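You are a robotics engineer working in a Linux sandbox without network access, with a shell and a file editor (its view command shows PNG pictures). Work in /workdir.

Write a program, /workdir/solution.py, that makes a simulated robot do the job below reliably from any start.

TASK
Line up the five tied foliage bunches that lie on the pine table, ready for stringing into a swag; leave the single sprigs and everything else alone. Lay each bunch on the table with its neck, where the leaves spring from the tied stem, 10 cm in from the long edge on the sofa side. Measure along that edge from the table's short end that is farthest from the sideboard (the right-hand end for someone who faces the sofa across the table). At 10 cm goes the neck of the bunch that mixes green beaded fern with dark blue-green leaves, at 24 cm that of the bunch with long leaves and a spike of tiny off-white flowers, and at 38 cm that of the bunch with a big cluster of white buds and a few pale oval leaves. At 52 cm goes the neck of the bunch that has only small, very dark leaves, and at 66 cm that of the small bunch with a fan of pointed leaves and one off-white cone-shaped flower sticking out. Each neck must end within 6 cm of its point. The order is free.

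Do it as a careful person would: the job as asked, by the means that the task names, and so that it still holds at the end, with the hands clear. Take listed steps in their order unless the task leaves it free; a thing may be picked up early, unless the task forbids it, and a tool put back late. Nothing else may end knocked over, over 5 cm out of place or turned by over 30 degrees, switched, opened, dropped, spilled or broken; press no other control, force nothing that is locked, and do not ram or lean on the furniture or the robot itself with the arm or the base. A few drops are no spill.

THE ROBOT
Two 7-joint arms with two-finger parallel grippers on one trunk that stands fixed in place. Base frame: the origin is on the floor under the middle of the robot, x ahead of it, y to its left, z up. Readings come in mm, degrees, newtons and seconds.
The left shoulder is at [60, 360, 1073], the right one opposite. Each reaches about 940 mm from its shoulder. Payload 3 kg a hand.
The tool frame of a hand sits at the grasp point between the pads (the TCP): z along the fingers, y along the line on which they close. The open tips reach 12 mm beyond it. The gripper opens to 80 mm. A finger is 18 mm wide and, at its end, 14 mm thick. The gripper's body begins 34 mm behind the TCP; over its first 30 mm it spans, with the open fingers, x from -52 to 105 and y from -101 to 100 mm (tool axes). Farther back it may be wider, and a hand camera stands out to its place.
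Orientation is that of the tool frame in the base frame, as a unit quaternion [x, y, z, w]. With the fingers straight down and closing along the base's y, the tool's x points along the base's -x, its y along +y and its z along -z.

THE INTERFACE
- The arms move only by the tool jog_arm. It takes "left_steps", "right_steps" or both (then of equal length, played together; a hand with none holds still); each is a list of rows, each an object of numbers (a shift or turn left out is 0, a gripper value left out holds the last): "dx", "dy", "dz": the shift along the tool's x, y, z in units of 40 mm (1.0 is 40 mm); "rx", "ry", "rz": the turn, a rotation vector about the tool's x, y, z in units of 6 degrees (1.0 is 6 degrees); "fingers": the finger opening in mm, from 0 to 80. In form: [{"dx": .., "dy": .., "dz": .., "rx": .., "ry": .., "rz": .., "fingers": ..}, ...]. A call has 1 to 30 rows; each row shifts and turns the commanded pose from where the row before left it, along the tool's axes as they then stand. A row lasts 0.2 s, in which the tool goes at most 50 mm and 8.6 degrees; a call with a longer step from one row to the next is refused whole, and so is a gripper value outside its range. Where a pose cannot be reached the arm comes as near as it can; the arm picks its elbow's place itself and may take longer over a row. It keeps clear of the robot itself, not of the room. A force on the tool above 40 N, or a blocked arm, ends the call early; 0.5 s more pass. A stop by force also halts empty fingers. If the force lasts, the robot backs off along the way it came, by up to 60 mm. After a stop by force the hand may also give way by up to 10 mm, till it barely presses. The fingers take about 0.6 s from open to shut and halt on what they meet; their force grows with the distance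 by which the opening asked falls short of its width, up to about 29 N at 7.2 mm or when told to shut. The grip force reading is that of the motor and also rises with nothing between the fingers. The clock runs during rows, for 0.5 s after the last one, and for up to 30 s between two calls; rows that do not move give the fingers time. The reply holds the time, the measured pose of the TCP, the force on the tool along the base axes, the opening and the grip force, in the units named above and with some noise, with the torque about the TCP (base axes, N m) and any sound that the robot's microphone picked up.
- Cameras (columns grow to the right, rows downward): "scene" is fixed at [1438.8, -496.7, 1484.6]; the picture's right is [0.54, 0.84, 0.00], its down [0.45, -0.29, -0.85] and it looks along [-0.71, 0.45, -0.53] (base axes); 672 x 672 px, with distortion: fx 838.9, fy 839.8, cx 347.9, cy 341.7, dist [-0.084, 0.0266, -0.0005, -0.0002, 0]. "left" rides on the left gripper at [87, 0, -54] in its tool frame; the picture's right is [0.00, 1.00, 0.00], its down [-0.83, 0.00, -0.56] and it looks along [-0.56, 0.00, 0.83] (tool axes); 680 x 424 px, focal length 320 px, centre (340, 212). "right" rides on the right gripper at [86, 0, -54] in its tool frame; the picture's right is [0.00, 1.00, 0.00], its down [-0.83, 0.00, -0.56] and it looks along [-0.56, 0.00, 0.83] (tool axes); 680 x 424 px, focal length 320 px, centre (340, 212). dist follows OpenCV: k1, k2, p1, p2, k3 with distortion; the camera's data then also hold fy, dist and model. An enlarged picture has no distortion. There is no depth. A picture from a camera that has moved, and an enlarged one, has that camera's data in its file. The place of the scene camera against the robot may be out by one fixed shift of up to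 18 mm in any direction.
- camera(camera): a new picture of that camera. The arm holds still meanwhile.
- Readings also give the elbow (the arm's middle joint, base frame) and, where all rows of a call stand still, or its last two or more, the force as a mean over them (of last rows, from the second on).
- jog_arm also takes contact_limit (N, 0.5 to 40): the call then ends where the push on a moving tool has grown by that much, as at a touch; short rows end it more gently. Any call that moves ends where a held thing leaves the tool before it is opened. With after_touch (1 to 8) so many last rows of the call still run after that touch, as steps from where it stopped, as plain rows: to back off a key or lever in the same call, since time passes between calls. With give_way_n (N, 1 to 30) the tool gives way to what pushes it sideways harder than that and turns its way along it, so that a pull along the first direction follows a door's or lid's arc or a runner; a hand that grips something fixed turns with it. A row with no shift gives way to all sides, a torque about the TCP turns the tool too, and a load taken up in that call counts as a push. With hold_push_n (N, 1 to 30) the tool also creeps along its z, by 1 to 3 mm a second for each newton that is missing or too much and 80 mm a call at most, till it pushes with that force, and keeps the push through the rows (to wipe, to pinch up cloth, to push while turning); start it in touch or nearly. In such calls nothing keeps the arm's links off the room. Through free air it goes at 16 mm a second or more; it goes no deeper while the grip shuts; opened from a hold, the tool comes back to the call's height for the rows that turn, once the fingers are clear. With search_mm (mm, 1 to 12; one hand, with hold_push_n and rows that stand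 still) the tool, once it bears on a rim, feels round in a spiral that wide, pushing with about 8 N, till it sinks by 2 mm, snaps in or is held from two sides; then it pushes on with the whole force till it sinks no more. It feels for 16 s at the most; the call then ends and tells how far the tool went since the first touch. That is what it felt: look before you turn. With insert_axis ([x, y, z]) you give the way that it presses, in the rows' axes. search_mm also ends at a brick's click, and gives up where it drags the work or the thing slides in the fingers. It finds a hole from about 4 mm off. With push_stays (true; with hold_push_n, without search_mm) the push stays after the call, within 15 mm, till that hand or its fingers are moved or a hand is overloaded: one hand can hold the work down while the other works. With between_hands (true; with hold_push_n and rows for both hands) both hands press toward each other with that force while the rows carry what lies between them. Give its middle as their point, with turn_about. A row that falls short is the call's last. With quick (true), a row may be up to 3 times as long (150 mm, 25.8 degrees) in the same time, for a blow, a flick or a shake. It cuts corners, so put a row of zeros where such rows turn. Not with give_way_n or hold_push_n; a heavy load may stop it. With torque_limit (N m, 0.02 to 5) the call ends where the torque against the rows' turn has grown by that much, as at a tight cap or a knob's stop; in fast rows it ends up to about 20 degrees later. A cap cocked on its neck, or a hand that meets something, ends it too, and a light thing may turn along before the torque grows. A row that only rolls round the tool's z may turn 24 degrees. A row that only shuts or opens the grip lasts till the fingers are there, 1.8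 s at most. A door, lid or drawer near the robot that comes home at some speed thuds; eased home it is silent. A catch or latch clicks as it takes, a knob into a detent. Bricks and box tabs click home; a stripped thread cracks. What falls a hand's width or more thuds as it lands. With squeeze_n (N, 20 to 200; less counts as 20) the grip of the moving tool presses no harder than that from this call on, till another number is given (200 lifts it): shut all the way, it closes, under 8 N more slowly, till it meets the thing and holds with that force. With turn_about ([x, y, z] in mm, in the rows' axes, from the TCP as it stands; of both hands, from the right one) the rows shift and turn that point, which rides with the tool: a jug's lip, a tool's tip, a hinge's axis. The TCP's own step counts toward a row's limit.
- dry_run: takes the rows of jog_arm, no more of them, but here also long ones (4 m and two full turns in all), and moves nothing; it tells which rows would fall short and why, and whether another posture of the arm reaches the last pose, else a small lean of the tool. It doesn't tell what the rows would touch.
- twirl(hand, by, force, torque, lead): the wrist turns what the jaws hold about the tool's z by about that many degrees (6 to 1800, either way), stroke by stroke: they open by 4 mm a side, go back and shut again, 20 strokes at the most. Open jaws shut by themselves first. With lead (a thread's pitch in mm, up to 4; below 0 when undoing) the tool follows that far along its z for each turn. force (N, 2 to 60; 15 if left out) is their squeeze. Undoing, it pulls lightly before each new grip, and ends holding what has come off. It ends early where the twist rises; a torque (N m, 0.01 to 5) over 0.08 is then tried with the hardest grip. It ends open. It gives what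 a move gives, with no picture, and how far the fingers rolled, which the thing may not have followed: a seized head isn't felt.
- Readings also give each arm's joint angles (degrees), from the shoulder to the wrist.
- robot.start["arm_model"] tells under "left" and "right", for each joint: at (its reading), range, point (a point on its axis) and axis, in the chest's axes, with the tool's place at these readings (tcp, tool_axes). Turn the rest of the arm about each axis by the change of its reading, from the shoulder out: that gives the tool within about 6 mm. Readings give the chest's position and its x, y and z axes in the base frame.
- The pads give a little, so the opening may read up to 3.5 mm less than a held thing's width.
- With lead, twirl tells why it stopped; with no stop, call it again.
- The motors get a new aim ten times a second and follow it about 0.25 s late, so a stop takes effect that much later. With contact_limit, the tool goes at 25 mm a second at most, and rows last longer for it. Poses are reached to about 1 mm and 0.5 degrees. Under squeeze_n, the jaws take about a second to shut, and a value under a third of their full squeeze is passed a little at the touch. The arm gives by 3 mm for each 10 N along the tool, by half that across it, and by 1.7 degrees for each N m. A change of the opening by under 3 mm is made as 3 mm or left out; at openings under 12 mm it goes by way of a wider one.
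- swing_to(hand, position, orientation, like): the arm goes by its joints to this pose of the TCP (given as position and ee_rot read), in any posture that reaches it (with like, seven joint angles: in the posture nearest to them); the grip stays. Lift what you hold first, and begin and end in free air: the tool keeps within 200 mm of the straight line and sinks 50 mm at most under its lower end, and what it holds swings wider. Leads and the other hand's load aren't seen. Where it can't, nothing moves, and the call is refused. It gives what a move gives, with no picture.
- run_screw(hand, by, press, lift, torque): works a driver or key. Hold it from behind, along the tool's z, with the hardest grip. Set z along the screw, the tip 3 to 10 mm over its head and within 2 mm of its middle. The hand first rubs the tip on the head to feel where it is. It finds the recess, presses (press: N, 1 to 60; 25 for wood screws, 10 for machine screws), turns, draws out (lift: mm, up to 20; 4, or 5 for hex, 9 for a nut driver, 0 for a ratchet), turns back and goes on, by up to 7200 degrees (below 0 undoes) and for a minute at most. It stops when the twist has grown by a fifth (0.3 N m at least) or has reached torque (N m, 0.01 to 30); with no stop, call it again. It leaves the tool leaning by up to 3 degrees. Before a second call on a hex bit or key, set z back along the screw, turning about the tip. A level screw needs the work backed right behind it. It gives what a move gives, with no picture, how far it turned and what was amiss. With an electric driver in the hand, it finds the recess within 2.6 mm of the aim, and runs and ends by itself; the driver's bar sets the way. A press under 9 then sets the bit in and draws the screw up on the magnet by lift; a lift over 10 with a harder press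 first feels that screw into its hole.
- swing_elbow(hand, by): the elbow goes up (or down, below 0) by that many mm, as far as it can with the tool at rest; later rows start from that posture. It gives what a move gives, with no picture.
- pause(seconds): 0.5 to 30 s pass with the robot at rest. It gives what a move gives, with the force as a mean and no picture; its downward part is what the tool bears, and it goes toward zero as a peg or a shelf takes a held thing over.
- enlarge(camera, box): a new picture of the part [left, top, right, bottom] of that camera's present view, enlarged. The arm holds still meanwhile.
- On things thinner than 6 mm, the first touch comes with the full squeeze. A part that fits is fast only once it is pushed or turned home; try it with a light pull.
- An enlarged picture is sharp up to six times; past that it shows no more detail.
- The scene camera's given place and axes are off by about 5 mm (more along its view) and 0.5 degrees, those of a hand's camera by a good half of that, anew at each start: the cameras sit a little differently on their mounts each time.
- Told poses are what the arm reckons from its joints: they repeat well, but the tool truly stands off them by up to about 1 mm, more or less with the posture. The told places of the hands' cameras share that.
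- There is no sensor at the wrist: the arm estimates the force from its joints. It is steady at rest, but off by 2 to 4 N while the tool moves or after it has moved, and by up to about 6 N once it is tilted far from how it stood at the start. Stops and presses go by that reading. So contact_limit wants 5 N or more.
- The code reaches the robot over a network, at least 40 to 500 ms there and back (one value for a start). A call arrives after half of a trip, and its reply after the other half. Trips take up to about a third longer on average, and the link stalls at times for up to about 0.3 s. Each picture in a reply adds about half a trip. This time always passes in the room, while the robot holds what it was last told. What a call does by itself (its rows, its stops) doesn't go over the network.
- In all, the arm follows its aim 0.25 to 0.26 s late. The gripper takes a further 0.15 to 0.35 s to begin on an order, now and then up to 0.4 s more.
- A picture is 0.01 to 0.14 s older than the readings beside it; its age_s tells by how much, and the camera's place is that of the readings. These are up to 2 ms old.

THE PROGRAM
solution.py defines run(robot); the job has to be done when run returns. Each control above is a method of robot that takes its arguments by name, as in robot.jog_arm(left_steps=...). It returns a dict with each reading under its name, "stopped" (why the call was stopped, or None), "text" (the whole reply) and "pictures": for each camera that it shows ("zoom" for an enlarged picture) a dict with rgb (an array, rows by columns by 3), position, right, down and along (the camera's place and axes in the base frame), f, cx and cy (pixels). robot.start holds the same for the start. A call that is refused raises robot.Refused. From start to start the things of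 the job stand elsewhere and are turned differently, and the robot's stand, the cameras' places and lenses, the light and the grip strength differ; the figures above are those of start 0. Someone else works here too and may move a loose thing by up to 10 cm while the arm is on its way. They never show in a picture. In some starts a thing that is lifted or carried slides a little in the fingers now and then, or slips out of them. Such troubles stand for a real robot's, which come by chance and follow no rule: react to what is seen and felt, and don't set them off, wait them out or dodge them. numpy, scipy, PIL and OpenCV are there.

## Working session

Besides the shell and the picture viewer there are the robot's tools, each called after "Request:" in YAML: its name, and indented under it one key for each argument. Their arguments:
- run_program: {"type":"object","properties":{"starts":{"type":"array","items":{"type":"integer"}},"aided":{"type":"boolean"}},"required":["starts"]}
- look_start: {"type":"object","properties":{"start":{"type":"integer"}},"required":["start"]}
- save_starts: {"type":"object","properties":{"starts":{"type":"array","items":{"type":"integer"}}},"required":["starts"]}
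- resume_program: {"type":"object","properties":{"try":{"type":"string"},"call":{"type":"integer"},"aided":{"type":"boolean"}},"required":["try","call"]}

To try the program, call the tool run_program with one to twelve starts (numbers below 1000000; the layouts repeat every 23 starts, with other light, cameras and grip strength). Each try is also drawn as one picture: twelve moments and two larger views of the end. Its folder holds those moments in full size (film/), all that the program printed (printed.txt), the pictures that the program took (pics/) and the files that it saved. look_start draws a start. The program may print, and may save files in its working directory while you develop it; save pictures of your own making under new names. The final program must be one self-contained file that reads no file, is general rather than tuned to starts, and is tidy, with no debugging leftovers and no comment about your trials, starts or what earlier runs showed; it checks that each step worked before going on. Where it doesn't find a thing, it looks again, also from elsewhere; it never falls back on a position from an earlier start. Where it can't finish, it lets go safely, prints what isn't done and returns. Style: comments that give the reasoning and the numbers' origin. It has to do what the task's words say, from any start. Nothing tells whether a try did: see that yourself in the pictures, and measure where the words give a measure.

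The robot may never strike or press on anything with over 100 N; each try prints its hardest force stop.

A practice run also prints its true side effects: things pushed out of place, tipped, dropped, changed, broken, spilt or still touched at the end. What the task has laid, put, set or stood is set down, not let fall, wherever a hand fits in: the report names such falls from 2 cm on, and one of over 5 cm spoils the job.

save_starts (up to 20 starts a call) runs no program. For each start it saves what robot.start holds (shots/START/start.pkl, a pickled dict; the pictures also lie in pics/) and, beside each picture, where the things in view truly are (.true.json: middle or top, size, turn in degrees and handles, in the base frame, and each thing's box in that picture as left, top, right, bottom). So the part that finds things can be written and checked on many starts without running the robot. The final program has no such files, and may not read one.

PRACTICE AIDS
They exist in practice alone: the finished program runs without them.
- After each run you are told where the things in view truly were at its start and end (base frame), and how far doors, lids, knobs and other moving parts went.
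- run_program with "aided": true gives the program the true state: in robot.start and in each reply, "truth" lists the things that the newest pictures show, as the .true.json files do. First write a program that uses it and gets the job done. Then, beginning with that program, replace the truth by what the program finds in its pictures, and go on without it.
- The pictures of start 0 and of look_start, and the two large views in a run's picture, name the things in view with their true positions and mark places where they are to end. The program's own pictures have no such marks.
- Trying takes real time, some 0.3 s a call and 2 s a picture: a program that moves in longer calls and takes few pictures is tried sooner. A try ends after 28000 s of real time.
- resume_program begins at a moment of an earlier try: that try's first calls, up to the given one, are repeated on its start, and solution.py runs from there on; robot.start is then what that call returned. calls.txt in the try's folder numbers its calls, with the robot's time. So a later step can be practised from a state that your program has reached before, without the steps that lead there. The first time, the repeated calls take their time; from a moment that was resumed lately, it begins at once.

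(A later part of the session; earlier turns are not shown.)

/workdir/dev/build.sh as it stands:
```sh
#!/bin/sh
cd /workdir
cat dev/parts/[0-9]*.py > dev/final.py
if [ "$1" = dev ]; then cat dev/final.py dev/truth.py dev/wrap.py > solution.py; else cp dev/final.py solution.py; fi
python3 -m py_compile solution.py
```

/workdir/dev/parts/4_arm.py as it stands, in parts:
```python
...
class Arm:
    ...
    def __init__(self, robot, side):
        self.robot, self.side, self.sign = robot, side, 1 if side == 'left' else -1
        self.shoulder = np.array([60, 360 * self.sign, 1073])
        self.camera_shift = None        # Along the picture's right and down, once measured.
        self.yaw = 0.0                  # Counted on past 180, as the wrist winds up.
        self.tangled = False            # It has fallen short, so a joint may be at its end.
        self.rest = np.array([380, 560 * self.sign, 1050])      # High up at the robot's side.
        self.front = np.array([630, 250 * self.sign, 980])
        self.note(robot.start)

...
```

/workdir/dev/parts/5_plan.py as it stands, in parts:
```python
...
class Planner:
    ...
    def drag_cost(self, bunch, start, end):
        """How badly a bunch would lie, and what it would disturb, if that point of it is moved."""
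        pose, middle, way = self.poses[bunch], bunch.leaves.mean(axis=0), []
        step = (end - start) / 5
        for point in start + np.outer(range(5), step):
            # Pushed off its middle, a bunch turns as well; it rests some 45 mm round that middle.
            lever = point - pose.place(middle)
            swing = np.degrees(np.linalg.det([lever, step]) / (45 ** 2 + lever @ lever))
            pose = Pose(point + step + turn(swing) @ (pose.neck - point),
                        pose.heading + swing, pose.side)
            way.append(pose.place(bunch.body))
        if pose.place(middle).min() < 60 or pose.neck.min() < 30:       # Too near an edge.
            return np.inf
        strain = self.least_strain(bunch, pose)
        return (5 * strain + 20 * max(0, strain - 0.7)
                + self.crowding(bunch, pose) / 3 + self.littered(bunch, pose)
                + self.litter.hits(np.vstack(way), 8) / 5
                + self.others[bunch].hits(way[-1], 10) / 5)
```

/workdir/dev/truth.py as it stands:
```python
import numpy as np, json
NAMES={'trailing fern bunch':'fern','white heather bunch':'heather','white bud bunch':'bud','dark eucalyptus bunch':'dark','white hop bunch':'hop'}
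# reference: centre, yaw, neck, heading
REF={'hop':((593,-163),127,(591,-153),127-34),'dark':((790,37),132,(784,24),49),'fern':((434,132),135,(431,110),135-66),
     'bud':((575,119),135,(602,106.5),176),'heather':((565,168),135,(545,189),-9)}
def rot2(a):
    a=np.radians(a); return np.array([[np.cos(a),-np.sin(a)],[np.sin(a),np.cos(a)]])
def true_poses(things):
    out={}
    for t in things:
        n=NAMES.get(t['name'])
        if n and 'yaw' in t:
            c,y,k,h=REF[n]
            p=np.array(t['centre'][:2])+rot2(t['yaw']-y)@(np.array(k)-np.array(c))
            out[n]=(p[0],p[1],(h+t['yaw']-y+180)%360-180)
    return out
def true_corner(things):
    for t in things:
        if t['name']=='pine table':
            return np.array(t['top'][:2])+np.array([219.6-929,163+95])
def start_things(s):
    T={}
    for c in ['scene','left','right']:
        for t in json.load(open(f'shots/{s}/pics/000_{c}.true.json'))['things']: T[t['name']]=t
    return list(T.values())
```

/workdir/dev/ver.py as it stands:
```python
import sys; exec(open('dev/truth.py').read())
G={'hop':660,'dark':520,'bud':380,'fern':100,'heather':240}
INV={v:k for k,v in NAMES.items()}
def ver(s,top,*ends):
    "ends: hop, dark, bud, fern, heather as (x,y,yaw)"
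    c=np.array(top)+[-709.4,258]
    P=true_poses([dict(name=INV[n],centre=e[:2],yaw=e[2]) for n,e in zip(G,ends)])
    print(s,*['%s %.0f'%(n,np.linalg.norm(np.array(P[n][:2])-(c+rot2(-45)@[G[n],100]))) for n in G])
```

```bash
cd /workdir && sh dev/build.sh && sed -n 1,58p dev/parts/3_vision.py && sed -n 200,270p dev/parts/3_vision.py; awk 'length>100' solution.py; python3 -m pyflakes solution.py 2>&1 | head; grep -n -i -E "truth|pickle|inject|open\(|start [0-9]|trial|run [0-9]" solution.py
```

```text
# ---------------------------------------------------------------- seeing

def colour_code(rgb):
    """Brightness, greenness and blueness of each pixel, as logarithms against the pine's.

    Taking the table in the same picture as the reference cancels exposure and colour cast, and
    the two colour ratios hardly change in a shadow or on the dark joints between planks.
    """
    red, green, blue = np.log(rgb.astype(np.float32) + 8).transpose(2, 0, 1)
    code = np.dstack([green, green - red, blue - green])
    # Pine is warm (greenness about -0.25), the floor is redder and the rug is grey.
    pine = (code[..., 1] > -0.42) & (code[..., 1] < -0.08) & (code[..., 2] < -0.15)
    if pine.mean() < 0.02:
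        raise Trouble('the table is not in the picture')
    return code - np.median(code[pine], axis=0)


def project(picture, points):
    """Column, row and depth of base-frame points in a picture."""
    rays = points - picture['position']
    depth = np.maximum(rays @ picture['along'], 1.0)
    return (picture['cx'] + picture['f'] * (rays @ picture['right']) / depth,
            picture['cy'] + picture['f'] * (rays @ picture['down']) / depth, depth)


def rectify(picture, points):
    """The colour code at a grid of base-frame points, and which of them the picture shows."""
    cols, rows, _ = project(picture, points)
    height, width = picture['rgb'].shape[:2]
    shown = (cols > 1) & (cols < width - 1) & (rows > 1) & (rows < height - 1)
    # OpenCV counts from the middle of the first pixel, the camera data from its corner.
    cols, rows = (np.clip(x - 0.5, -1, width).astype(np.float32) for x in (cols, rows))
    return cv2.remap(colour_code(picture['rgb']), cols, rows, cv2.INTER_LINEAR), shown


def disc(diameter):
    return cv2.getStructuringElement(cv2.MORPH_ELLIPSE, (diameter, diameter))


def blur(image, sigma):
    return cv2.GaussianBlur(image.astype(np.float32), (0, 0), sigma)


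def sight_corner(picture):
    """The ray to the table's corner and the direction of its sofa edge, or None.

    The robot stands at the corner that the task measures from. Going along the sofa edge from
    there the table lies on the left, which tells that edge from the short end.
    """
    code = cv2.blur(colour_code(picture['rgb'])[:FINGER_ROW], (3, 3))
    pine = (np.abs(code[..., 1]) < 0.11) & (np.abs(code[..., 2]) < 0.2) & (code[..., 0] > -0.8)
    pine = cv2.morphologyEx(pine.astype(np.uint8), cv2.MORPH_OPEN, disc(7))
    pine = cv2.morphologyEx(pine, cv2.MORPH_CLOSE, disc(5))
    contours = cv2.findContours(pine, cv2.RETR_EXTERNAL, cv2.CHAIN_APPROX_NONE)[0]
    if not contours:
        return None
    outline = max(contours, key=cv2.contourArea)[:, 0]
    outline = outline[((outline > 3) & (outline < np.array(pine.shape[::-1]) - 4)).all(axis=1)]
                              for score, (bunch, pose) in zip(scores, options)])
            bunch, pose = options[best]
            options = [option for option in options if option[0] is not bunch]
            if scores[best] > self.FOUND:
                poses[bunch] = pose
                taken = np.zeros(evidence.layers.shape[1:], np.uint8)
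                taken[evidence.cells(pose.place(bunch.leaves))] = 1
                evidence.layers[:, cv2.dilate(taken, disc(3)) > 0] = 0
        return poses

    def find_litter(self, known):
        """Points on whatever is neither pine nor a bunch: twine, sprigs, tools.

        Where a bunch has come to lie, the points that were known from before still count.
        """
        bright, green = blur(self.code[..., 0], 0.8), blur(self.code[..., 1], 0.8)
        # Twine is a thin line, less red than pine and, unlike a joint of the planks, no darker.
        twine = ((cv2.morphologyEx(green, cv2.MORPH_TOPHAT, disc(7)) > 0.045)
                 & (bright > blur(bright, 3) - 0.02))
        joint = cv2.dilate(cv2.morphologyEx(bright, cv2.MORPH_BLACKHAT, disc(7)), disc(3)) > 0.2
        marked = (twine | (np.abs(green) > 0.2)) & ~joint & self.seen & (self.uv > 30).all(axis=-1)
        bunches = Crowd(*(pose.place(bunch.body) for bunch, pose in self.poses.items()))
        marked[marked] = bunches.gaps(self.uv[marked]) > self.FRINGE
        _, labels, stats, _ = cv2.connectedComponentsWithStats(marked.astype(np.uint8))
        long_enough = np.hypot(stats[:, 2], stats[:, 3]) * self.FINE > 12       # Not just grain.
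        return np.vstack([self.uv[marked & long_enough[labels]][::3],
                          known[bunches.gaps(known) <= self.FRINGE]])


def stem_pattern(bunch):
    """Layer 0: the stem with nothing beside it or past its tip. Layer 1: the wire loop."""
    stem, loop = bunch.stem, bunch.loop
    along = np.arange(1 - stem.length, -3.0)
    flank = np.interp(along, (-stem.length, 0), (stem.width / 2, stem.width)) / 2 + 2
    tip = patch((0.5 - stem.length, -0.5), (3.5 - stem.length, 0.5), 1)
    angles = np.radians(np.arange(-120, 121, 10))       # The part that stands off the stem.
    ring = np.column_stack([loop.radius * np.sin(angles), np.copysign(6, loop.y) * np.cos(angles)])
    parts = [(np.column_stack([along, 0 * along]), 0, 0.4),
             (np.column_stack([along, flank]), 0, -0.2),
             (np.column_stack([along, -flank]), 0, -0.2),
             (tip, 0, 0.3), (tip - [4.5, 0], 0, -0.3),
             (loop[:2] + ring, 1, 0.4), (loop[:2] + 0.4 * ring, 1, -0.4)]
    return Pattern(np.vstack([points for points, _, _ in parts]),
                   np.concatenate([[layer] * len(points) for points, layer, _ in parts]),
                   np.concatenate([[weight / len(points)] * len(points)
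                                   for points, _, weight in parts]))


def fit_stem(table, picture, bunch, pose):
    """Score (about 1 at best) and pose of a bunch from its stem and loop in a close-up."""
    step, low = 0.5, pose.neck - 85
    uv = grid(low, pose.neck + 85, step)
    # Even the twine wrap is greener than pine, by about 0.12; a shadow is not.
    green = blur(rectify(picture, table.point(uv, bunch.stem.height))[0][..., 1], 1)
    stem = (cv2.morphologyEx(green, cv2.MORPH_TOPHAT, disc(51)) - 0.045) / 0.07
    bright = blur(rectify(picture, table.point(uv, bunch.loop.height))[0][..., 0], 0.8)
    wire = cv2.morphologyEx(bright, cv2.MORPH_BLACKHAT, disc(7)) / 0.25
    evidence = Evidence([blur(stem.clip(0, 1), 1.2), blur(wire.clip(0, 1), 1.5)], low, step)
    # The survey is good to about 10 mm and 5 degrees, but may mistake the side of a slim bunch.
    # To overrule it by those 10 mm, or on the side, a fit has to be better by this margin.
    margin = 0.05
    fits = [evidence.refine(stem_pattern(bunch), pose._replace(side=side), 20, range(-9, 10, 3),
                            doubt=margin / 10 ** 2) for side in (1, -1)]
    return max(fits, key=lambda fit: fit[0] + margin * (fit[1].side == pose.side))
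python3.13: No module named pyflakes
```

```bash
cd /workdir && python3 - <<'EOF'
s=open('dev/parts/5_plan.py').read()
old='''"""How badly a bunch would lie, and what it would disturb, if that point of it is moved."""'''
new='''"""How badly a bunch would lie, and what it would disturb, if pushed from start to end."""'''
assert old in s
open('dev/parts/5_plan.py','w').write(s.replace(old,new))
s=open('dev/parts/4_arm.py').read()
old="        self.front = np.array([630, 250 * self.sign, 980])\n"
new="        self.front = np.array([630, 250 * self.sign, 980])      # Upper arm 10 degrees forward.\n"
assert old in s
open('dev/parts/4_arm.py','w').write(s.replace(old,new))
EOF
sh dev/build.sh && awk 'length>100' solution.py; cp solution.py dev/cand_034.py
```

```text
(no output)
```

Request:
run_program:
  starts: [2012,2009,2020,2010,2015,2018]

```text
start 2012: the program ran to its end; ended at 370 s after 216 calls; force stops 1, the hardest at 40 N; side effects: none; picture: runs/034_start2012/film.png
truly, at the start (base frame, mm): white hop bunch middle [533.0, -194.0, 725.0], turned 135.0 degrees; pine table top [894.0, -130.0, 720.0], turned 135.0 degrees; dark eucalyptus bunch middle [847.0, -6.0, 734.0], turned -177.0 degrees; white bud bunch middle [539.0, 84.0, 729.0], turned 135.0 degrees; trailing fern bunch middle [398.0, 97.0, 724.0], turned 135.0 degrees; white heather bunch middle [530.0, 133.0, 727.0], turned 135.0 degrees; willow leaf spray of the white hop bunch middle [542.0, -136.0, 730.0], turned to -0.0 degrees (shut 0.0, open 30.0); white hop spray of the white hop bunch middle [484.0, -118.0, 732.0], turned to -1.0 degrees (shut 0.0, open 30.0); main spray of the white hop bunch middle [547.0, -140.0, 724.0], turned to 0.4 degrees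 (shut 0.0, open 30.0); bead fern spray of the trailing fern bunch middle [439.0, 165.0, 728.0], turned to -0.4 degrees (shut 0.0, open 30.0); main spray of the trailing fern bunch middle [458.0, 175.0, 724.0], turned to 1.3 degrees (shut 0.0, open 30.0); sage leaf spray of the white bud bunch middle [504.0, 116.0, 736.0], turned to 0.4 degrees (shut 0.0, open 30.0); dark eucalyptus spray of the trailing fern bunch middle [403.0, 173.0, 732.0], turned to 1.3 degrees (shut 0.0, open 30.0); leaf rosette of the white heather bunch middle [543.0, 124.0, 730.0], turned to -0.8 degrees (shut 0.0, open 30.0); main spray of the white bud bunch middle [447.0, 100.0, 731.0], turned to 3.7 degrees (shut 0.0, open 30.0); white bud spray of the white bud bunch middle [493.0, 67.0, 738.0], turned to -4.8 degrees (shut 0.0, open 30.0)
truly, at the end (base frame, mm): white hop bunch middle [716.0, -285.0, 725.0], turned 83.0 degrees; pine table top [894.0, -130.0, 720.0], turned 135.0 degrees; dark eucalyptus bunch middle [629.0, -164.0, 734.0], turned 125.0 degrees; white bud bunch middle [552.0, -63.0, 727.0], turned 8.0 degrees; trailing fern bunch middle [332.0, 140.0, 724.0], turned 120.0 degrees; white heather bunch middle [453.0, 23.0, 727.0], turned -172.0 degrees; white bud spray of the white bud bunch middle [567.0, -17.0, 740.0], turned to -4.8 degrees (shut 0.0, open 30.0); sage leaf spray of the white bud bunch middle [599.0, -54.0, 733.0], turned to -0.5 degrees (shut 0.0, open 30.0); main spray of the white bud bunch middle [620.0, 1.0, 731.0], turned to 1.6 degrees (shut 0.0, open 30.0); short piece of twine middle [513.0, -77.0, 721.0]; main spray of the white heather bunch middle [539.0, 67.0, 729.0], turned to -0.3 degrees (shut 0.0, open 30.0); leaf rosette of the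 white heather bunch middle [468.0, 28.0, 730.0], turned to -1.2 degrees (shut 0.0, open 30.0); willow leaf spray of the white heather bunch middle [506.0, 89.0, 728.0], turned to -0.2 degrees (shut 0.0, open 30.0); dark eucalyptus spray of the dark eucalyptus bunch middle [667.0, -139.0, 736.0], turned to -2.0 degrees (shut 0.0, open 30.0); main spray of the dark eucalyptus bunch middle [692.0, -118.0, 729.0], turned to -0.0 degrees (shut 0.0, open 30.0); twine offcut middle [781.0, -67.0, 721.0]
truly, parts that move: willow leaf spray of the white hop bunch turns from 0 (shut) to 30 (open) degrees: -0 at the start, -2.1 to -0 on the way, -0.1 at the end; white hop spray of the white hop bunch turns from 0 (shut) to 30 (open) degrees: -1 at the start, -2.3 to -0.5 on the way, -0.8 at the end; main spray of the white hop bunch turns from 0 (shut) to 30 (open) degrees: 0.4 at the start, -1.1 to 0.5 on the way, 0.5 at the end; bead fern spray of the trailing fern bunch turns from 0 (shut) to 30 (open) degrees: -0.4 at the start, -2.9 to -0.1 on the way, -0.4 at the end; main spray of the trailing fern bunch turns from 0 (shut) to 30 (open) degrees: 1.3 at the start, -3.6 to 1.9 on the way, 1.2 at the end; sage leaf spray of the white bud bunch turns from 0 (shut) to 30 (open) degrees: 0.4 at the start, -0.6 to 1 on the way, -0.5 at the end; dark eucalyptus spray of the trailing fern bunch turns from 0 (shut) to 30 (open) degrees: 1.3 at the start, -5.1 to 1.6 on the way, 1.2 at the end; leaf rosette of the white heather bunch turns from 0 (shut) to 30 (open) degrees: -0.8 at the start, -2.3 to -0.8 on the way, -1.2 at the end
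Carry: cone flower bunch, right arm
Sweep: white bud bunch, right arm
Carry: white bud bunch, right arm
Carry: fern bunch, right arm
  That did not work: stopped in row 4 (right hand): the held thing left the tool; the commanded pose is now the measured one
Carry: fern bunch, right arm
Carry: flower spike bunch, right arm
Drag: dark leaf bunch, right arm
Carry: dark leaf bunch, right arm
Carry: dark leaf bunch, right arm
Done: the neck of the fern bunch is 4 mm from its point
Done: the neck of the flower spike bunch is 5 mm from its point
Done: the neck of the white bud bunch is 4 mm from its point
Done: the neck of the dark leaf bunch is 6 mm from its point
Done: the neck of the cone flower bunch is 5 mm from its point

start 2009: the program ran to its end; ended at 327 s after 193 calls; force stops 0; side effects: none; picture: runs/034_start2009/film.png
truly, at the start (base frame, mm): white hop bunch middle [580.0, -127.0, 725.0], turned 168.0 degrees; pine table top [929.0, -95.0, 720.0], turned 135.0 degrees; dark eucalyptus bunch middle [866.0, 47.0, 734.0], turned 171.0 degrees; white bud bunch middle [575.0, 119.0, 729.0], turned 135.0 degrees; trailing fern bunch middle [434.0, 132.0, 724.0], turned 135.0 degrees; white heather bunch middle [565.0, 168.0, 727.0], turned 135.0 degrees; leaf rosette of the white heather bunch middle [578.0, 160.0, 730.0], turned to -0.8 degrees (shut 0.0, open 30.0); sage leaf spray of the white bud bunch middle [539.0, 151.0, 736.0], turned to 0.4 degrees (shut 0.0, open 30.0); willow leaf spray of the white heather bunch middle [650.0, 166.0, 728.0], turned to -0.2 degrees (shut 0.0, open 30.0); white hop spray of the white hop bunch middle [497.0, -89.0, 732.0], turned to -0.7 degrees (shut 0.0, open 30.0); willow leaf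 spray of the white hop bunch middle [555.0, -73.0, 730.0], turned to -0.4 degrees (shut 0.0, open 30.0); main spray of the white hop bunch middle [563.0, -74.0, 725.0], turned to 0.4 degrees (shut 0.0, open 30.0); main spray of the trailing fern bunch middle [493.0, 211.0, 724.0], turned to 1.3 degrees (shut 0.0, open 30.0); main spray of the white heather bunch middle [652.0, 126.0, 729.0], turned to -0.3 degrees (shut 0.0, open 30.0); bead fern spray of the trailing fern bunch middle [474.0, 200.0, 728.0], turned to -0.4 degrees (shut 0.0, open 30.0); white bud spray of the white bud bunch middle [528.0, 103.0, 738.0], turned to -4.8 degrees (shut 0.0, open 30.0)
truly, at the end (base frame, mm): white hop bunch middle [754.0, -252.0, 725.0], turned 82.0 degrees; pine table top [929.0, -95.0, 720.0], turned 135.0 degrees; dark eucalyptus bunch middle [671.0, -132.0, 734.0], turned 115.0 degrees; white bud bunch middle [586.0, -30.0, 727.0], turned 6.0 degrees; trailing fern bunch middle [372.0, 174.0, 724.0], turned 119.0 degrees; white heather bunch middle [492.0, 58.0, 727.0], turned -171.0 degrees; white bud spray of the white bud bunch middle [604.0, 15.0, 740.0], turned to -4.8 degrees (shut 0.0, open 30.0); sage leaf spray of the white bud bunch middle [634.0, -24.0, 733.0], turned to -0.7 degrees (shut 0.0, open 30.0); main spray of the white bud bunch middle [657.0, 30.0, 731.0], turned to 1.4 degrees (shut 0.0, open 30.0); short piece of twine middle [549.0, -41.0, 721.0]; main spray of the white heather bunch middle [577.0, 102.0, 729.0], turned to -0.3 degrees (shut 0.0, open 30.0); leaf rosette of the white heather bunch middle [506.0, 63.0, 730.0], turned to -1.2 degrees (shut 0.0, open 30.0); willow leaf spray of the white heather bunch middle [543.0,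 125.0, 728.0], turned to -0.2 degrees (shut 0.0, open 30.0); dark eucalyptus spray of the dark eucalyptus bunch middle [713.0, -115.0, 736.0], turned to -2.0 degrees (shut 0.0, open 30.0); main spray of the dark eucalyptus bunch middle [741.0, -99.0, 729.0], turned to -0.0 degrees (shut 0.0, open 30.0); twine offcut middle [816.0, -31.0, 721.0]
truly, parts that move: leaf rosette of the white heather bunch turns from 0 (shut) to 30 (open) degrees: -0.8 at the start, -2.3 to -0.8 on the way, -1.2 at the end; sage leaf spray of the white bud bunch turns from 0 (shut) to 30 (open) degrees: 0.4 at the start, -0.7 to 1.1 on the way, -0.7 at the end; willow leaf spray of the white heather bunch turns from 0 (shut) to 30 (open) degrees: -0.2 at the start, -5.7 to 0.4 on the way, -0.2 at the end; white hop spray of the white hop bunch turns from 0 (shut) to 30 (open) degrees: -0.7 at the start, -2.3 to -0.7 on the way, -1.4 at the end; willow leaf spray of the white hop bunch turns from 0 (shut) to 30 (open) degrees: -0.4 at the start, -2.1 to -0.2 on the way, -0.2 at the end; main spray of the white hop bunch turns from 0 (shut) to 30 (open) degrees: 0.4 at the start, -1.2 to 0.4 on the way, 0 at the end; main spray of the trailing fern bunch turns from 0 (shut) to 30 (open) degrees: 1.3 at the start, -6.1 to 2.4 on the way, 1.3 at the end; main spray of the white heather bunch turns from 0 (shut) to 30 (open) degrees: -0.3 at the start, -1.9 to 1.7 on the way, -0.3 at the end
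Carry: cone flower bunch, right arm
Sweep: white bud bunch, right arm
Carry: white bud bunch, right arm
Carry: fern bunch, right arm
Carry: flower spike bunch, right arm
Drag: dark leaf bunch, left arm
Carry: dark leaf bunch, left arm
Done: the neck of the fern bunch is 4 mm from its point
Done: the neck of the flower spike bunch is 2 mm from its point
Done: the neck of the white bud bunch is 1 mm from its point
Done: the neck of the dark leaf bunch is 1 mm from its point
Done: the neck of the cone flower bunch is 5 mm from its point

start 2020: the program ran to its end; ended at 424 s after 247 calls; force stops 0; side effects: none; picture: runs/034_start2020/film.png
truly, at the start (base frame, mm): white hop bunch middle [579.0, -198.0, 725.0], turned 96.0 degrees; pine table top [929.0, -165.0, 720.0], turned 135.0 degrees; dark eucalyptus bunch middle [851.0, 5.0, 734.0], turned -179.0 degrees; white bud bunch middle [575.0, 49.0, 729.0], turned 135.0 degrees; trailing fern bunch middle [434.0, 62.0, 724.0], turned 135.0 degrees; white heather bunch middle [565.0, 97.0, 727.0], turned 135.0 degrees; willow leaf spray of the white heather bunch middle [650.0, 96.0, 728.0], turned to -0.2 degrees (shut 0.0, open 30.0); leaf rosette of the white heather bunch middle [578.0, 89.0, 730.0], turned to -0.8 degrees (shut 0.0, open 30.0); main spray of the trailing fern bunch middle [493.0, 140.0, 724.0], turned to 1.3 degrees (shut 0.0, open 30.0); main spray of the white hop bunch middle [624.0, -165.0, 724.0], turned to 0.4 degrees (shut 0.0, open 30.0); willow leaf spray of the white hop bunch middle [622.0, -158.0, 730.0], turned to 0.2 degrees (shut 0.0, open 30.0); sage leaf spray of the white bud bunch middle [539.0, 80.0, 736.0], turned to 0.4 degrees (shut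 0.0, open 30.0); bead fern spray of the trailing fern bunch middle [474.0, 130.0, 728.0], turned to -0.4 degrees (shut 0.0, open 30.0); main spray of the white heather bunch middle [652.0, 56.0, 729.0], turned to -0.3 degrees (shut 0.0, open 30.0); dark eucalyptus spray of the trailing fern bunch middle [439.0, 137.0, 732.0], turned to 1.3 degrees (shut 0.0, open 30.0); white hop spray of the white hop bunch middle [589.0, -108.0, 732.0], turned to -1.1 degrees (shut 0.0, open 30.0)
truly, at the end (base frame, mm): white hop bunch middle [751.0, -315.0, 725.0], turned 81.0 degrees; pine table top [929.0, -165.0, 720.0], turned 135.0 degrees; dark eucalyptus bunch middle [665.0, -195.0, 734.0], turned 125.0 degrees; white bud bunch middle [586.0, -93.0, 727.0], turned 8.0 degrees; trailing fern bunch middle [369.0, 110.0, 724.0], turned 119.0 degrees; white heather bunch middle [490.0, -4.0, 727.0], turned -169.0 degrees; white bud spray of the white bud bunch middle [602.0, -47.0, 740.0], turned to -4.7 degrees (shut 0.0, open 30.0); sage leaf spray of the white bud bunch middle [633.0, -85.0, 733.0], turned to -0.6 degrees (shut 0.0, open 30.0); main spray of the white bud bunch middle [654.0, -30.0, 731.0], turned to 1.7 degrees (shut 0.0, open 30.0); short piece of twine middle [548.0, -108.0, 721.0]; leaf rosette of the white heather bunch middle [504.0, 2.0, 730.0], turned to -1.1 degrees (shut 0.0, open 30.0); main spray of the white heather bunch middle [573.0, 44.0, 729.0], turned to -0.3 degrees (shut 0.0, open 30.0); dark eucalyptus spray of the dark eucalyptus bunch middle [704.0, -170.0, 736.0], turned to -2.0 degrees (shut 0.0, open 30.0); willow leaf spray of the white heather bunch middle [538.0, 65.0, 728.0], turned to -0.2 degrees (shut 0.0, open 30.0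); main spray of the dark eucalyptus bunch middle [728.0, -149.0, 729.0], turned to -0.0 degrees (shut 0.0, open 30.0); twine offcut middle [816.0, -102.0, 721.0]
truly, parts that move: willow leaf spray of the white heather bunch turns from 0 (shut) to 30 (open) degrees: -0.2 at the start, -5.7 to -0.1 on the way, -0.2 at the end; leaf rosette of the white heather bunch turns from 0 (shut) to 30 (open) degrees: -0.8 at the start, -2.4 to -0.8 on the way, -1.1 at the end; main spray of the trailing fern bunch turns from 0 (shut) to 30 (open) degrees: 1.3 at the start, -7.6 to 1.7 on the way, 1.3 at the end; main spray of the white hop bunch turns from 0 (shut) to 30 (open) degrees: 0.4 at the start, -1.1 to 0.6 on the way, 0.5 at the end; willow leaf spray of the white hop bunch turns from 0 (shut) to 30 (open) degrees: 0.2 at the start, -2.1 to 0.2 on the way, 0.1 at the end; sage leaf spray of the white bud bunch turns from 0 (shut) to 30 (open) degrees: 0.4 at the start, -0.9 to 1.1 on the way, -0.6 at the end; bead fern spray of the trailing fern bunch turns from 0 (shut) to 30 (open) degrees: -0.4 at the start, -2.7 to -0.1 on the way, -0.4 at the end; main spray of the white heather bunch turns from 0 (shut) to 30 (open) degrees: -0.3 at the start, -1.8 to 2.2 on the way, -0.3 at the end
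Carry: cone flower bunch, right arm
Sweep: white bud bunch, right arm
Carry: white bud bunch, right arm
Carry: fern bunch, right arm
Carry: flower spike bunch, right arm
Drag: dark leaf bunch, left arm
Drag: dark leaf bunch, left arm
Drag: dark leaf bunch, left arm
Carry: dark leaf bunch, right arm
  That did not work: stopped in row 6 (right hand): the held thing left the tool; the commanded pose is now the measured one
Carry: dark leaf bunch, right arm
Done: the neck of the fern bunch is 4 mm from its point
Done: the neck of the flower spike bunch is 2 mm from its point
Done: the neck of the white bud bunch is 5 mm from its point
Done: the neck of the dark leaf bunch is 5 mm from its point
Done: the neck of the cone flower bunch is 10 mm from its point

start 2010: the program ran to its end; ended at 237 s after 159 calls; force stops 0; side effects: none; picture: runs/034_start2010/film.png
truly, at the start (base frame, mm): white hop bunch middle [571.0, -161.0, 725.0], turned 112.0 degrees; pine table top [964.0, -130.0, 720.0], turned 135.0 degrees; dark eucalyptus bunch middle [771.0, -2.0, 734.0], turned 131.0 degrees; white bud bunch middle [610.0, 84.0, 729.0], turned 135.0 degrees; trailing fern bunch middle [469.0, 97.0, 724.0], turned 135.0 degrees; white heather bunch middle [601.0, 133.0, 727.0], turned 135.0 degrees; willow leaf spray of the white hop bunch middle [601.0, -110.0, 730.0], turned to 0.1 degrees (shut 0.0, open 30.0); main spray of the white hop bunch middle [605.0, -116.0, 724.0], turned to 0.5 degrees (shut 0.0, open 30.0); dark eucalyptus spray of the trailing fern bunch middle [474.0, 173.0, 732.0], turned to 1.3 degrees (shut 0.0, open 30.0); bead fern spray of the trailing fern bunch middle [509.0, 165.0, 728.0], turned to -0.4 degrees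 (shut 0.0, open 30.0); sage leaf spray of the white bud bunch middle [574.0, 116.0, 736.0], turned to 0.4 degrees (shut 0.0, open 30.0); main spray of the trailing fern bunch middle [528.0, 175.0, 724.0], turned to 1.3 degrees (shut 0.0, open 30.0); main spray of the white bud bunch middle [518.0, 100.0, 731.0], turned to 3.7 degrees (shut 0.0, open 30.0); white bud spray of the white bud bunch middle [563.0, 67.0, 738.0], turned to -4.8 degrees (shut 0.0, open 30.0); leaf rosette of the white heather bunch middle [614.0, 124.0, 730.0], turned to -0.8 degrees (shut 0.0, open 30.0); white hop spray of the white hop bunch middle [555.0, -71.0, 732.0], turned to -1.1 degrees (shut 0.0, open 30.0)
truly, at the end (base frame, mm): white hop bunch middle [793.0, -281.0, 725.0], turned 81.0 degrees; pine table top [964.0, -130.0, 720.0], turned 135.0 degrees; dark eucalyptus bunch middle [708.0, -160.0, 734.0], turned 125.0 degrees; white bud bunch middle [628.0, -60.0, 727.0], turned 8.0 degrees; trailing fern bunch middle [408.0, 143.0, 724.0], turned 119.0 degrees; white heather bunch middle [530.0, 27.0, 727.0], turned -173.0 degrees; white bud spray of the white bud bunch middle [644.0, -14.0, 740.0], turned to -4.8 degrees (shut 0.0, open 30.0); sage leaf spray of the white bud bunch middle [675.0, -51.0, 733.0], turned to -0.6 degrees (shut 0.0, open 30.0); main spray of the white bud bunch middle [696.0, 4.0, 731.0], turned to 1.4 degrees (shut 0.0, open 30.0); short piece of twine middle [584.0, -77.0, 721.0]; leaf rosette of the white heather bunch middle [544.0, 32.0, 730.0], turned to -1.2 degrees (shut 0.0, open 30.0); main spray of the white heather bunch middle [616.0, 69.0, 729.0], turned to -0.3 degrees (shut 0.0, open 30.0); willow leaf spray of the white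 heather bunch middle [583.0, 92.0, 728.0], turned to -0.2 degrees (shut 0.0, open 30.0); dark eucalyptus spray of the dark eucalyptus bunch middle [746.0, -135.0, 736.0], turned to -2.0 degrees (shut 0.0, open 30.0); main spray of the dark eucalyptus bunch middle [771.0, -115.0, 729.0], turned to -0.0 degrees (shut 0.0, open 30.0); twine offcut middle [851.0, -67.0, 721.0]
truly, parts that move: willow leaf spray of the white hop bunch turns from 0 (shut) to 30 (open) degrees: 0.1 at the start, -2.1 to 0.1 on the way, -0.1 at the end; main spray of the white hop bunch turns from 0 (shut) to 30 (open) degrees: 0.5 at the start, -1.1 to 0.5 on the way, 0.3 at the end; dark eucalyptus spray of the trailing fern bunch turns from 0 (shut) to 30 (open) degrees: 1.3 at the start, -5.4 to 1.3 on the way, 1.3 at the end; bead fern spray of the trailing fern bunch turns from 0 (shut) to 30 (open) degrees: -0.4 at the start, -2.7 to -0.2 on the way, -0.3 at the end; sage leaf spray of the white bud bunch turns from 0 (shut) to 30 (open) degrees: 0.4 at the start, -0.6 to 1 on the way, -0.6 at the end; main spray of the trailing fern bunch turns from 0 (shut) to 30 (open) degrees: 1.3 at the start, -7.6 to 1.6 on the way, 1.3 at the end; main spray of the white bud bunch turns from 0 (shut) to 30 (open) degrees: 3.7 at the start, -0.9 to 3.7 on the way, 1.4 at the end; white bud spray of the white bud bunch turns from 0 (shut) to 30 (open) degrees: -4.8 at the start, -4.8 to -3.6 on the way, -4.8 at the end
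Carry: cone flower bunch, right arm
Carry: dark leaf bunch, right arm
Sweep: white bud bunch, right arm
Carry: white bud bunch, right arm
Carry: fern bunch, right arm
Carry: flower spike bunch, right arm
Done: the neck of the fern bunch is 9 mm from its point
Done: the neck of the flower spike bunch is 6 mm from its point
Done: the neck of the white bud bunch is 1 mm from its point
Done: the neck of the dark leaf bunch is 2 mm from its point
Done: the neck of the cone flower bunch is 3 mm from its point

start 2015: the program ran to its end; ended at 264 s after 159 calls; force stops 0; side effects: none; picture: runs/034_start2015/film.png
truly, at the start (base frame, mm): white hop bunch middle [555.0, -206.0, 725.0], turned 152.0 degrees; pine table top [929.0, -165.0, 720.0], turned 135.0 degrees; dark eucalyptus bunch middle [752.0, -6.0, 734.0], turned 77.0 degrees; white bud bunch middle [575.0, 49.0, 729.0], turned 135.0 degrees; trailing fern bunch middle [434.0, 62.0, 724.0], turned 135.0 degrees; white heather bunch middle [565.0, 97.0, 727.0], turned 135.0 degrees; sage leaf spray of the white bud bunch middle [539.0, 80.0, 736.0], turned to 0.4 degrees (shut 0.0, open 30.0); leaf rosette of the white heather bunch middle [578.0, 89.0, 730.0], turned to -0.8 degrees (shut 0.0, open 30.0); main spray of the trailing fern bunch middle [493.0, 140.0, 724.0], turned to 1.3 degrees (shut 0.0, open 30.0); bead fern spray of the trailing fern bunch middle [474.0, 130.0, 728.0], turned to -0.4 degrees (shut 0.0, open 30.0); willow leaf spray of the white heather bunch middle [650.0, 96.0, 728.0], turned to -0.2 degrees (shut 0.0, open 30.0); dark eucalyptus spray of the trailing fern bunch middle [439.0, 137.0, 732.0], turned to 1.3 degrees (shut 0.0, open 30.0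); white bud spray of the white bud bunch middle [528.0, 32.0, 738.0], turned to -4.8 degrees (shut 0.0, open 30.0); main spray of the white bud bunch middle [483.0, 65.0, 731.0], turned to 3.7 degrees (shut 0.0, open 30.0); willow leaf spray of the white hop bunch middle [546.0, -147.0, 730.0], turned to -0.4 degrees (shut 0.0, open 30.0); main spray of the white hop bunch middle [552.0, -150.0, 725.0], turned to 0.4 degrees (shut 0.0, open 30.0)
truly, at the end (base frame, mm): white hop bunch middle [753.0, -323.0, 725.0], turned 81.0 degrees; pine table top [929.0, -165.0, 720.0], turned 135.0 degrees; dark eucalyptus bunch middle [668.0, -203.0, 734.0], turned 125.0 degrees; white bud bunch middle [589.0, -101.0, 727.0], turned 9.0 degrees; trailing fern bunch middle [371.0, 103.0, 724.0], turned 119.0 degrees; white heather bunch middle [491.0, -14.0, 727.0], turned -169.0 degrees; white bud spray of the white bud bunch middle [604.0, -55.0, 740.0], turned to -4.7 degrees (shut 0.0, open 30.0); sage leaf spray of the white bud bunch middle [636.0, -92.0, 733.0], turned to -0.5 degrees (shut 0.0, open 30.0); main spray of the white bud bunch middle [656.0, -37.0, 731.0], turned to 1.6 degrees (shut 0.0, open 30.0); short piece of twine middle [548.0, -113.0, 721.0]; leaf rosette of the white heather bunch middle [505.0, -8.0, 730.0], turned to -1.2 degrees (shut 0.0, open 30.0); main spray of the white heather bunch middle [574.0, 34.0, 729.0], turned to -0.3 degrees (shut 0.0, open 30.0); willow leaf spray of the white heather bunch middle [540.0, 55.0, 728.0], turned to -0.2 degrees (shut 0.0, open 30.0); dark eucalyptus spray of the dark eucalyptus bunch middle [707.0, -178.0, 736.0], turned to -2.0 degrees (shut 0.0, open 30.0); main spray of the dark eucalyptus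 bunch middle [732.0, -158.0, 729.0], turned to -0.0 degrees (shut 0.0, open 30.0); twine offcut middle [816.0, -102.0, 721.0]
truly, parts that move: sage leaf spray of the white bud bunch turns from 0 (shut) to 30 (open) degrees: 0.4 at the start, -0.6 to 1.1 on the way, -0.5 at the end; leaf rosette of the white heather bunch turns from 0 (shut) to 30 (open) degrees: -0.8 at the start, -2.3 to -0.8 on the way, -1.2 at the end; main spray of the trailing fern bunch turns from 0 (shut) to 30 (open) degrees: 1.3 at the start, -3.1 to 1.4 on the way, 1.2 at the end; bead fern spray of the trailing fern bunch turns from 0 (shut) to 30 (open) degrees: -0.4 at the start, -2.3 to -0.3 on the way, -0.4 at the end; willow leaf spray of the white heather bunch turns from 0 (shut) to 30 (open) degrees: -0.2 at the start, -5.7 to 0.5 on the way, -0.2 at the end; dark eucalyptus spray of the trailing fern bunch turns from 0 (shut) to 30 (open) degrees: 1.3 at the start, -0.3 to 1.3 on the way, 1.2 at the end; white bud spray of the white bud bunch turns from 0 (shut) to 30 (open) degrees: -4.8 at the start, -4.8 to -3.5 on the way, -4.7 at the end; main spray of the white bud bunch turns from 0 (shut) to 30 (open) degrees: 3.7 at the start, -0.9 to 3.7 on the way, 1.6 at the end
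Carry: cone flower bunch, right arm
Carry: dark leaf bunch, right arm
Sweep: white bud bunch, right arm
Carry: white bud bunch, right arm
Carry: fern bunch, right arm
Carry: flower spike bunch, right arm
Done: the neck of the fern bunch is 5 mm from its point
Done: the neck of the flower spike bunch is 5 mm from its point
Done: the neck of the white bud bunch is 4 mm from its point
Done: the neck of the dark leaf bunch is 2 mm from its point
Done: the neck of the cone flower bunch is 8 mm from its point

start 2018: the program ran to its end; ended at 351 s after 231 calls; force stops 0; side effects: none; picture: runs/034_start2018/film.png
truly, at the start (base frame, mm): white hop bunch middle [604.0, -194.0, 725.0], turned 135.0 degrees; pine table top [964.0, -130.0, 720.0], turned 135.0 degrees; dark eucalyptus bunch middle [767.0, -6.0, 734.0], turned 120.0 degrees; white bud bunch middle [610.0, 84.0, 729.0], turned 136.0 degrees; trailing fern bunch middle [424.0, 184.0, 724.0], turned 132.0 degrees; white heather bunch middle [601.0, 133.0, 727.0], turned 135.0 degrees; white hop spray of the white hop bunch middle [555.0, -118.0, 732.0], turned to -1.0 degrees (shut 0.0, open 30.0); main spray of the trailing fern bunch middle [487.0, 259.0, 724.0], turned to 1.2 degrees (shut 0.0, open 30.0); bead fern spray of the trailing fern bunch middle [468.0, 250.0, 728.0], turned to -0.4 degrees (shut 0.0, open 30.0); willow leaf spray of the white hop bunch middle [613.0, -136.0, 730.0], turned to -0.0 degrees (shut 0.0, open 30.0); sage leaf spray of the white bud bunch middle [574.0, 116.0, 736.0], turned to -0.3 degrees (shut 0.0, open 30.0); main spray of the white hop bunch middle [618.0, -140.0, 724.0], turned to 0.4 degrees (shut 0.0, open 30.0); dark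 eucalyptus spray of the trailing fern bunch middle [433.0, 259.0, 732.0], turned to 1.2 degrees (shut 0.0, open 30.0); leaf rosette of the white heather bunch middle [614.0, 124.0, 730.0], turned to -0.8 degrees (shut 0.0, open 30.0); main spray of the white bud bunch middle [518.0, 99.0, 729.0], turned to 1.7 degrees (shut 0.0, open 30.0); short piece of twine middle [583.0, -73.0, 721.0]
truly, at the end (base frame, mm): white hop bunch middle [786.0, -281.0, 725.0], turned 81.0 degrees; pine table top [964.0, -130.0, 720.0], turned 135.0 degrees; dark eucalyptus bunch middle [699.0, -160.0, 734.0], turned 125.0 degrees; white bud bunch middle [619.0, -59.0, 727.0], turned 9.0 degrees; trailing fern bunch middle [401.0, 140.0, 724.0], turned 119.0 degrees; white heather bunch middle [525.0, 29.0, 727.0], turned -171.0 degrees; white bud spray of the white bud bunch middle [634.0, -13.0, 740.0], turned to -4.7 degrees (shut 0.0, open 30.0); sage leaf spray of the white bud bunch middle [666.0, -50.0, 733.0], turned to -0.6 degrees (shut 0.0, open 30.0); main spray of the white bud bunch middle [686.0, 6.0, 731.0], turned to 1.5 degrees (shut 0.0, open 30.0); short piece of twine middle [583.0, -73.0, 721.0]; leaf rosette of the white heather bunch middle [539.0, 34.0, 730.0], turned to -1.2 degrees (shut 0.0, open 30.0); main spray of the white heather bunch middle [610.0, 74.0, 729.0], turned to -0.3 degrees (shut 0.0, open 30.0); willow leaf spray of the white heather bunch middle [576.0, 96.0, 728.0], turned to -0.2 degrees (shut 0.0, open 30.0); dark eucalyptus spray of the dark eucalyptus bunch middle [737.0, -135.0, 736.0], turned to -2.0 degrees (shut 0.0, open 30.0); main spray of the dark eucalyptus bunch middle [762.0, -115.0, 729.0], turned to -0.0 degrees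 (shut 0.0, open 30.0); twine offcut middle [851.0, -67.0, 721.0]
truly, parts that move: white hop spray of the white hop bunch turns from 0 (shut) to 30 (open) degrees: -1 at the start, -2.3 to -0.7 on the way, -0.7 at the end; main spray of the trailing fern bunch turns from 0 (shut) to 30 (open) degrees: 1.2 at the start, -0.9 to 1.2 on the way, 1.1 at the end; bead fern spray of the trailing fern bunch turns from 0 (shut) to 30 (open) degrees: -0.4 at the start, -2.7 to -0.4 on the way, -0.5 at the end; willow leaf spray of the white hop bunch turns from 0 (shut) to 30 (open) degrees: -0 at the start, -2.1 to -0 on the way, -0 at the end; sage leaf spray of the white bud bunch turns from 0 (shut) to 30 (open) degrees: -0.3 at the start, -0.7 to 0.2 on the way, -0.6 at the end; main spray of the white hop bunch turns from 0 (shut) to 30 (open) degrees: 0.4 at the start, -1.1 to 0.6 on the way, 0.6 at the end; dark eucalyptus spray of the trailing fern bunch turns from 0 (shut) to 30 (open) degrees: 1.2 at the start, -5.3 to 1.2 on the way, 1.1 at the end; leaf rosette of the white heather bunch turns from 0 (shut) to 30 (open) degrees: -0.8 at the start, -1.6 to -0.8 on the way, -1.2 at the end
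Carry: fern bunch, left arm
Carry: cone flower bunch, right arm
  That did not work: stopped in row 8 (right hand): the held thing left the tool; the commanded pose is now the measured one
Carry: cone flower bunch, right arm
  That did not work: stopped in row 5 (right hand): the held thing left the tool; the commanded pose is now the measured one
Carry: cone flower bunch, right arm
Carry: dark leaf bunch, right arm
Sweep: white bud bunch, right arm
Carry: white bud bunch, right arm
Carry: flower spike bunch, right arm
  That did not work: stopped in row 5 (right hand): the held thing left the tool; the commanded pose is now the measured one
Carry: flower spike bunch, right arm
Done: the neck of the fern bunch is 7 mm from its point
Done: the neck of the flower spike bunch is 3 mm from its point
Done: the neck of the white bud bunch is 4 mm from its point
Done: the neck of the dark leaf bunch is 7 mm from its point
Done: the neck of the cone flower bunch is 10 mm from its point
```

```bash
cd /workdir && python3 - <<'EOF'
exec(open('/workdir/dev/ver.py').read())
ver(2012,(894,-130),(716,-285,83),(629,-164,125),(552,-63,8),(332,140,120),(453,23,-172))
ver(2009,(929,-95),(754,-252,82),(671,-132,115),(586,-30,6),(372,174,119),(492,58,-171))
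ver(2020,(929,-165),(751,-315,81),(665,-195,125),(586,-93,8),(369,110,119),(490,-4,-169))
ver(2010,(964,-130),(793,-281,81),(708,-160,125),(628,-60,8),(408,143,119),(530,27,-173))
ver(2015,(929,-165),(753,-323,81),(668,-203,125),(589,-101,9),(371,103,119),(491,-14,-169))
ver(2018,(964,-130),(786,-281,81),(699,-160,125),(619,-59,9),(401,140,119),(525,29,-171))
EOF
cp solution.py dev/good_034.py
```

```text
2012 hop 8 dark 7 bud 7 fern 9 heather 9
2009 hop 11 dark 9 bud 8 fern 10 heather 10
2020 hop 4 dark 3 bud 2 fern 3 heather 3
2010 hop 8 dark 8 bud 9 fern 6 heather 8
2015 hop 12 dark 11 bud 11 fern 10 heather 13
2018 hop 5 dark 4 bud 4 fern 9 heather 4
```

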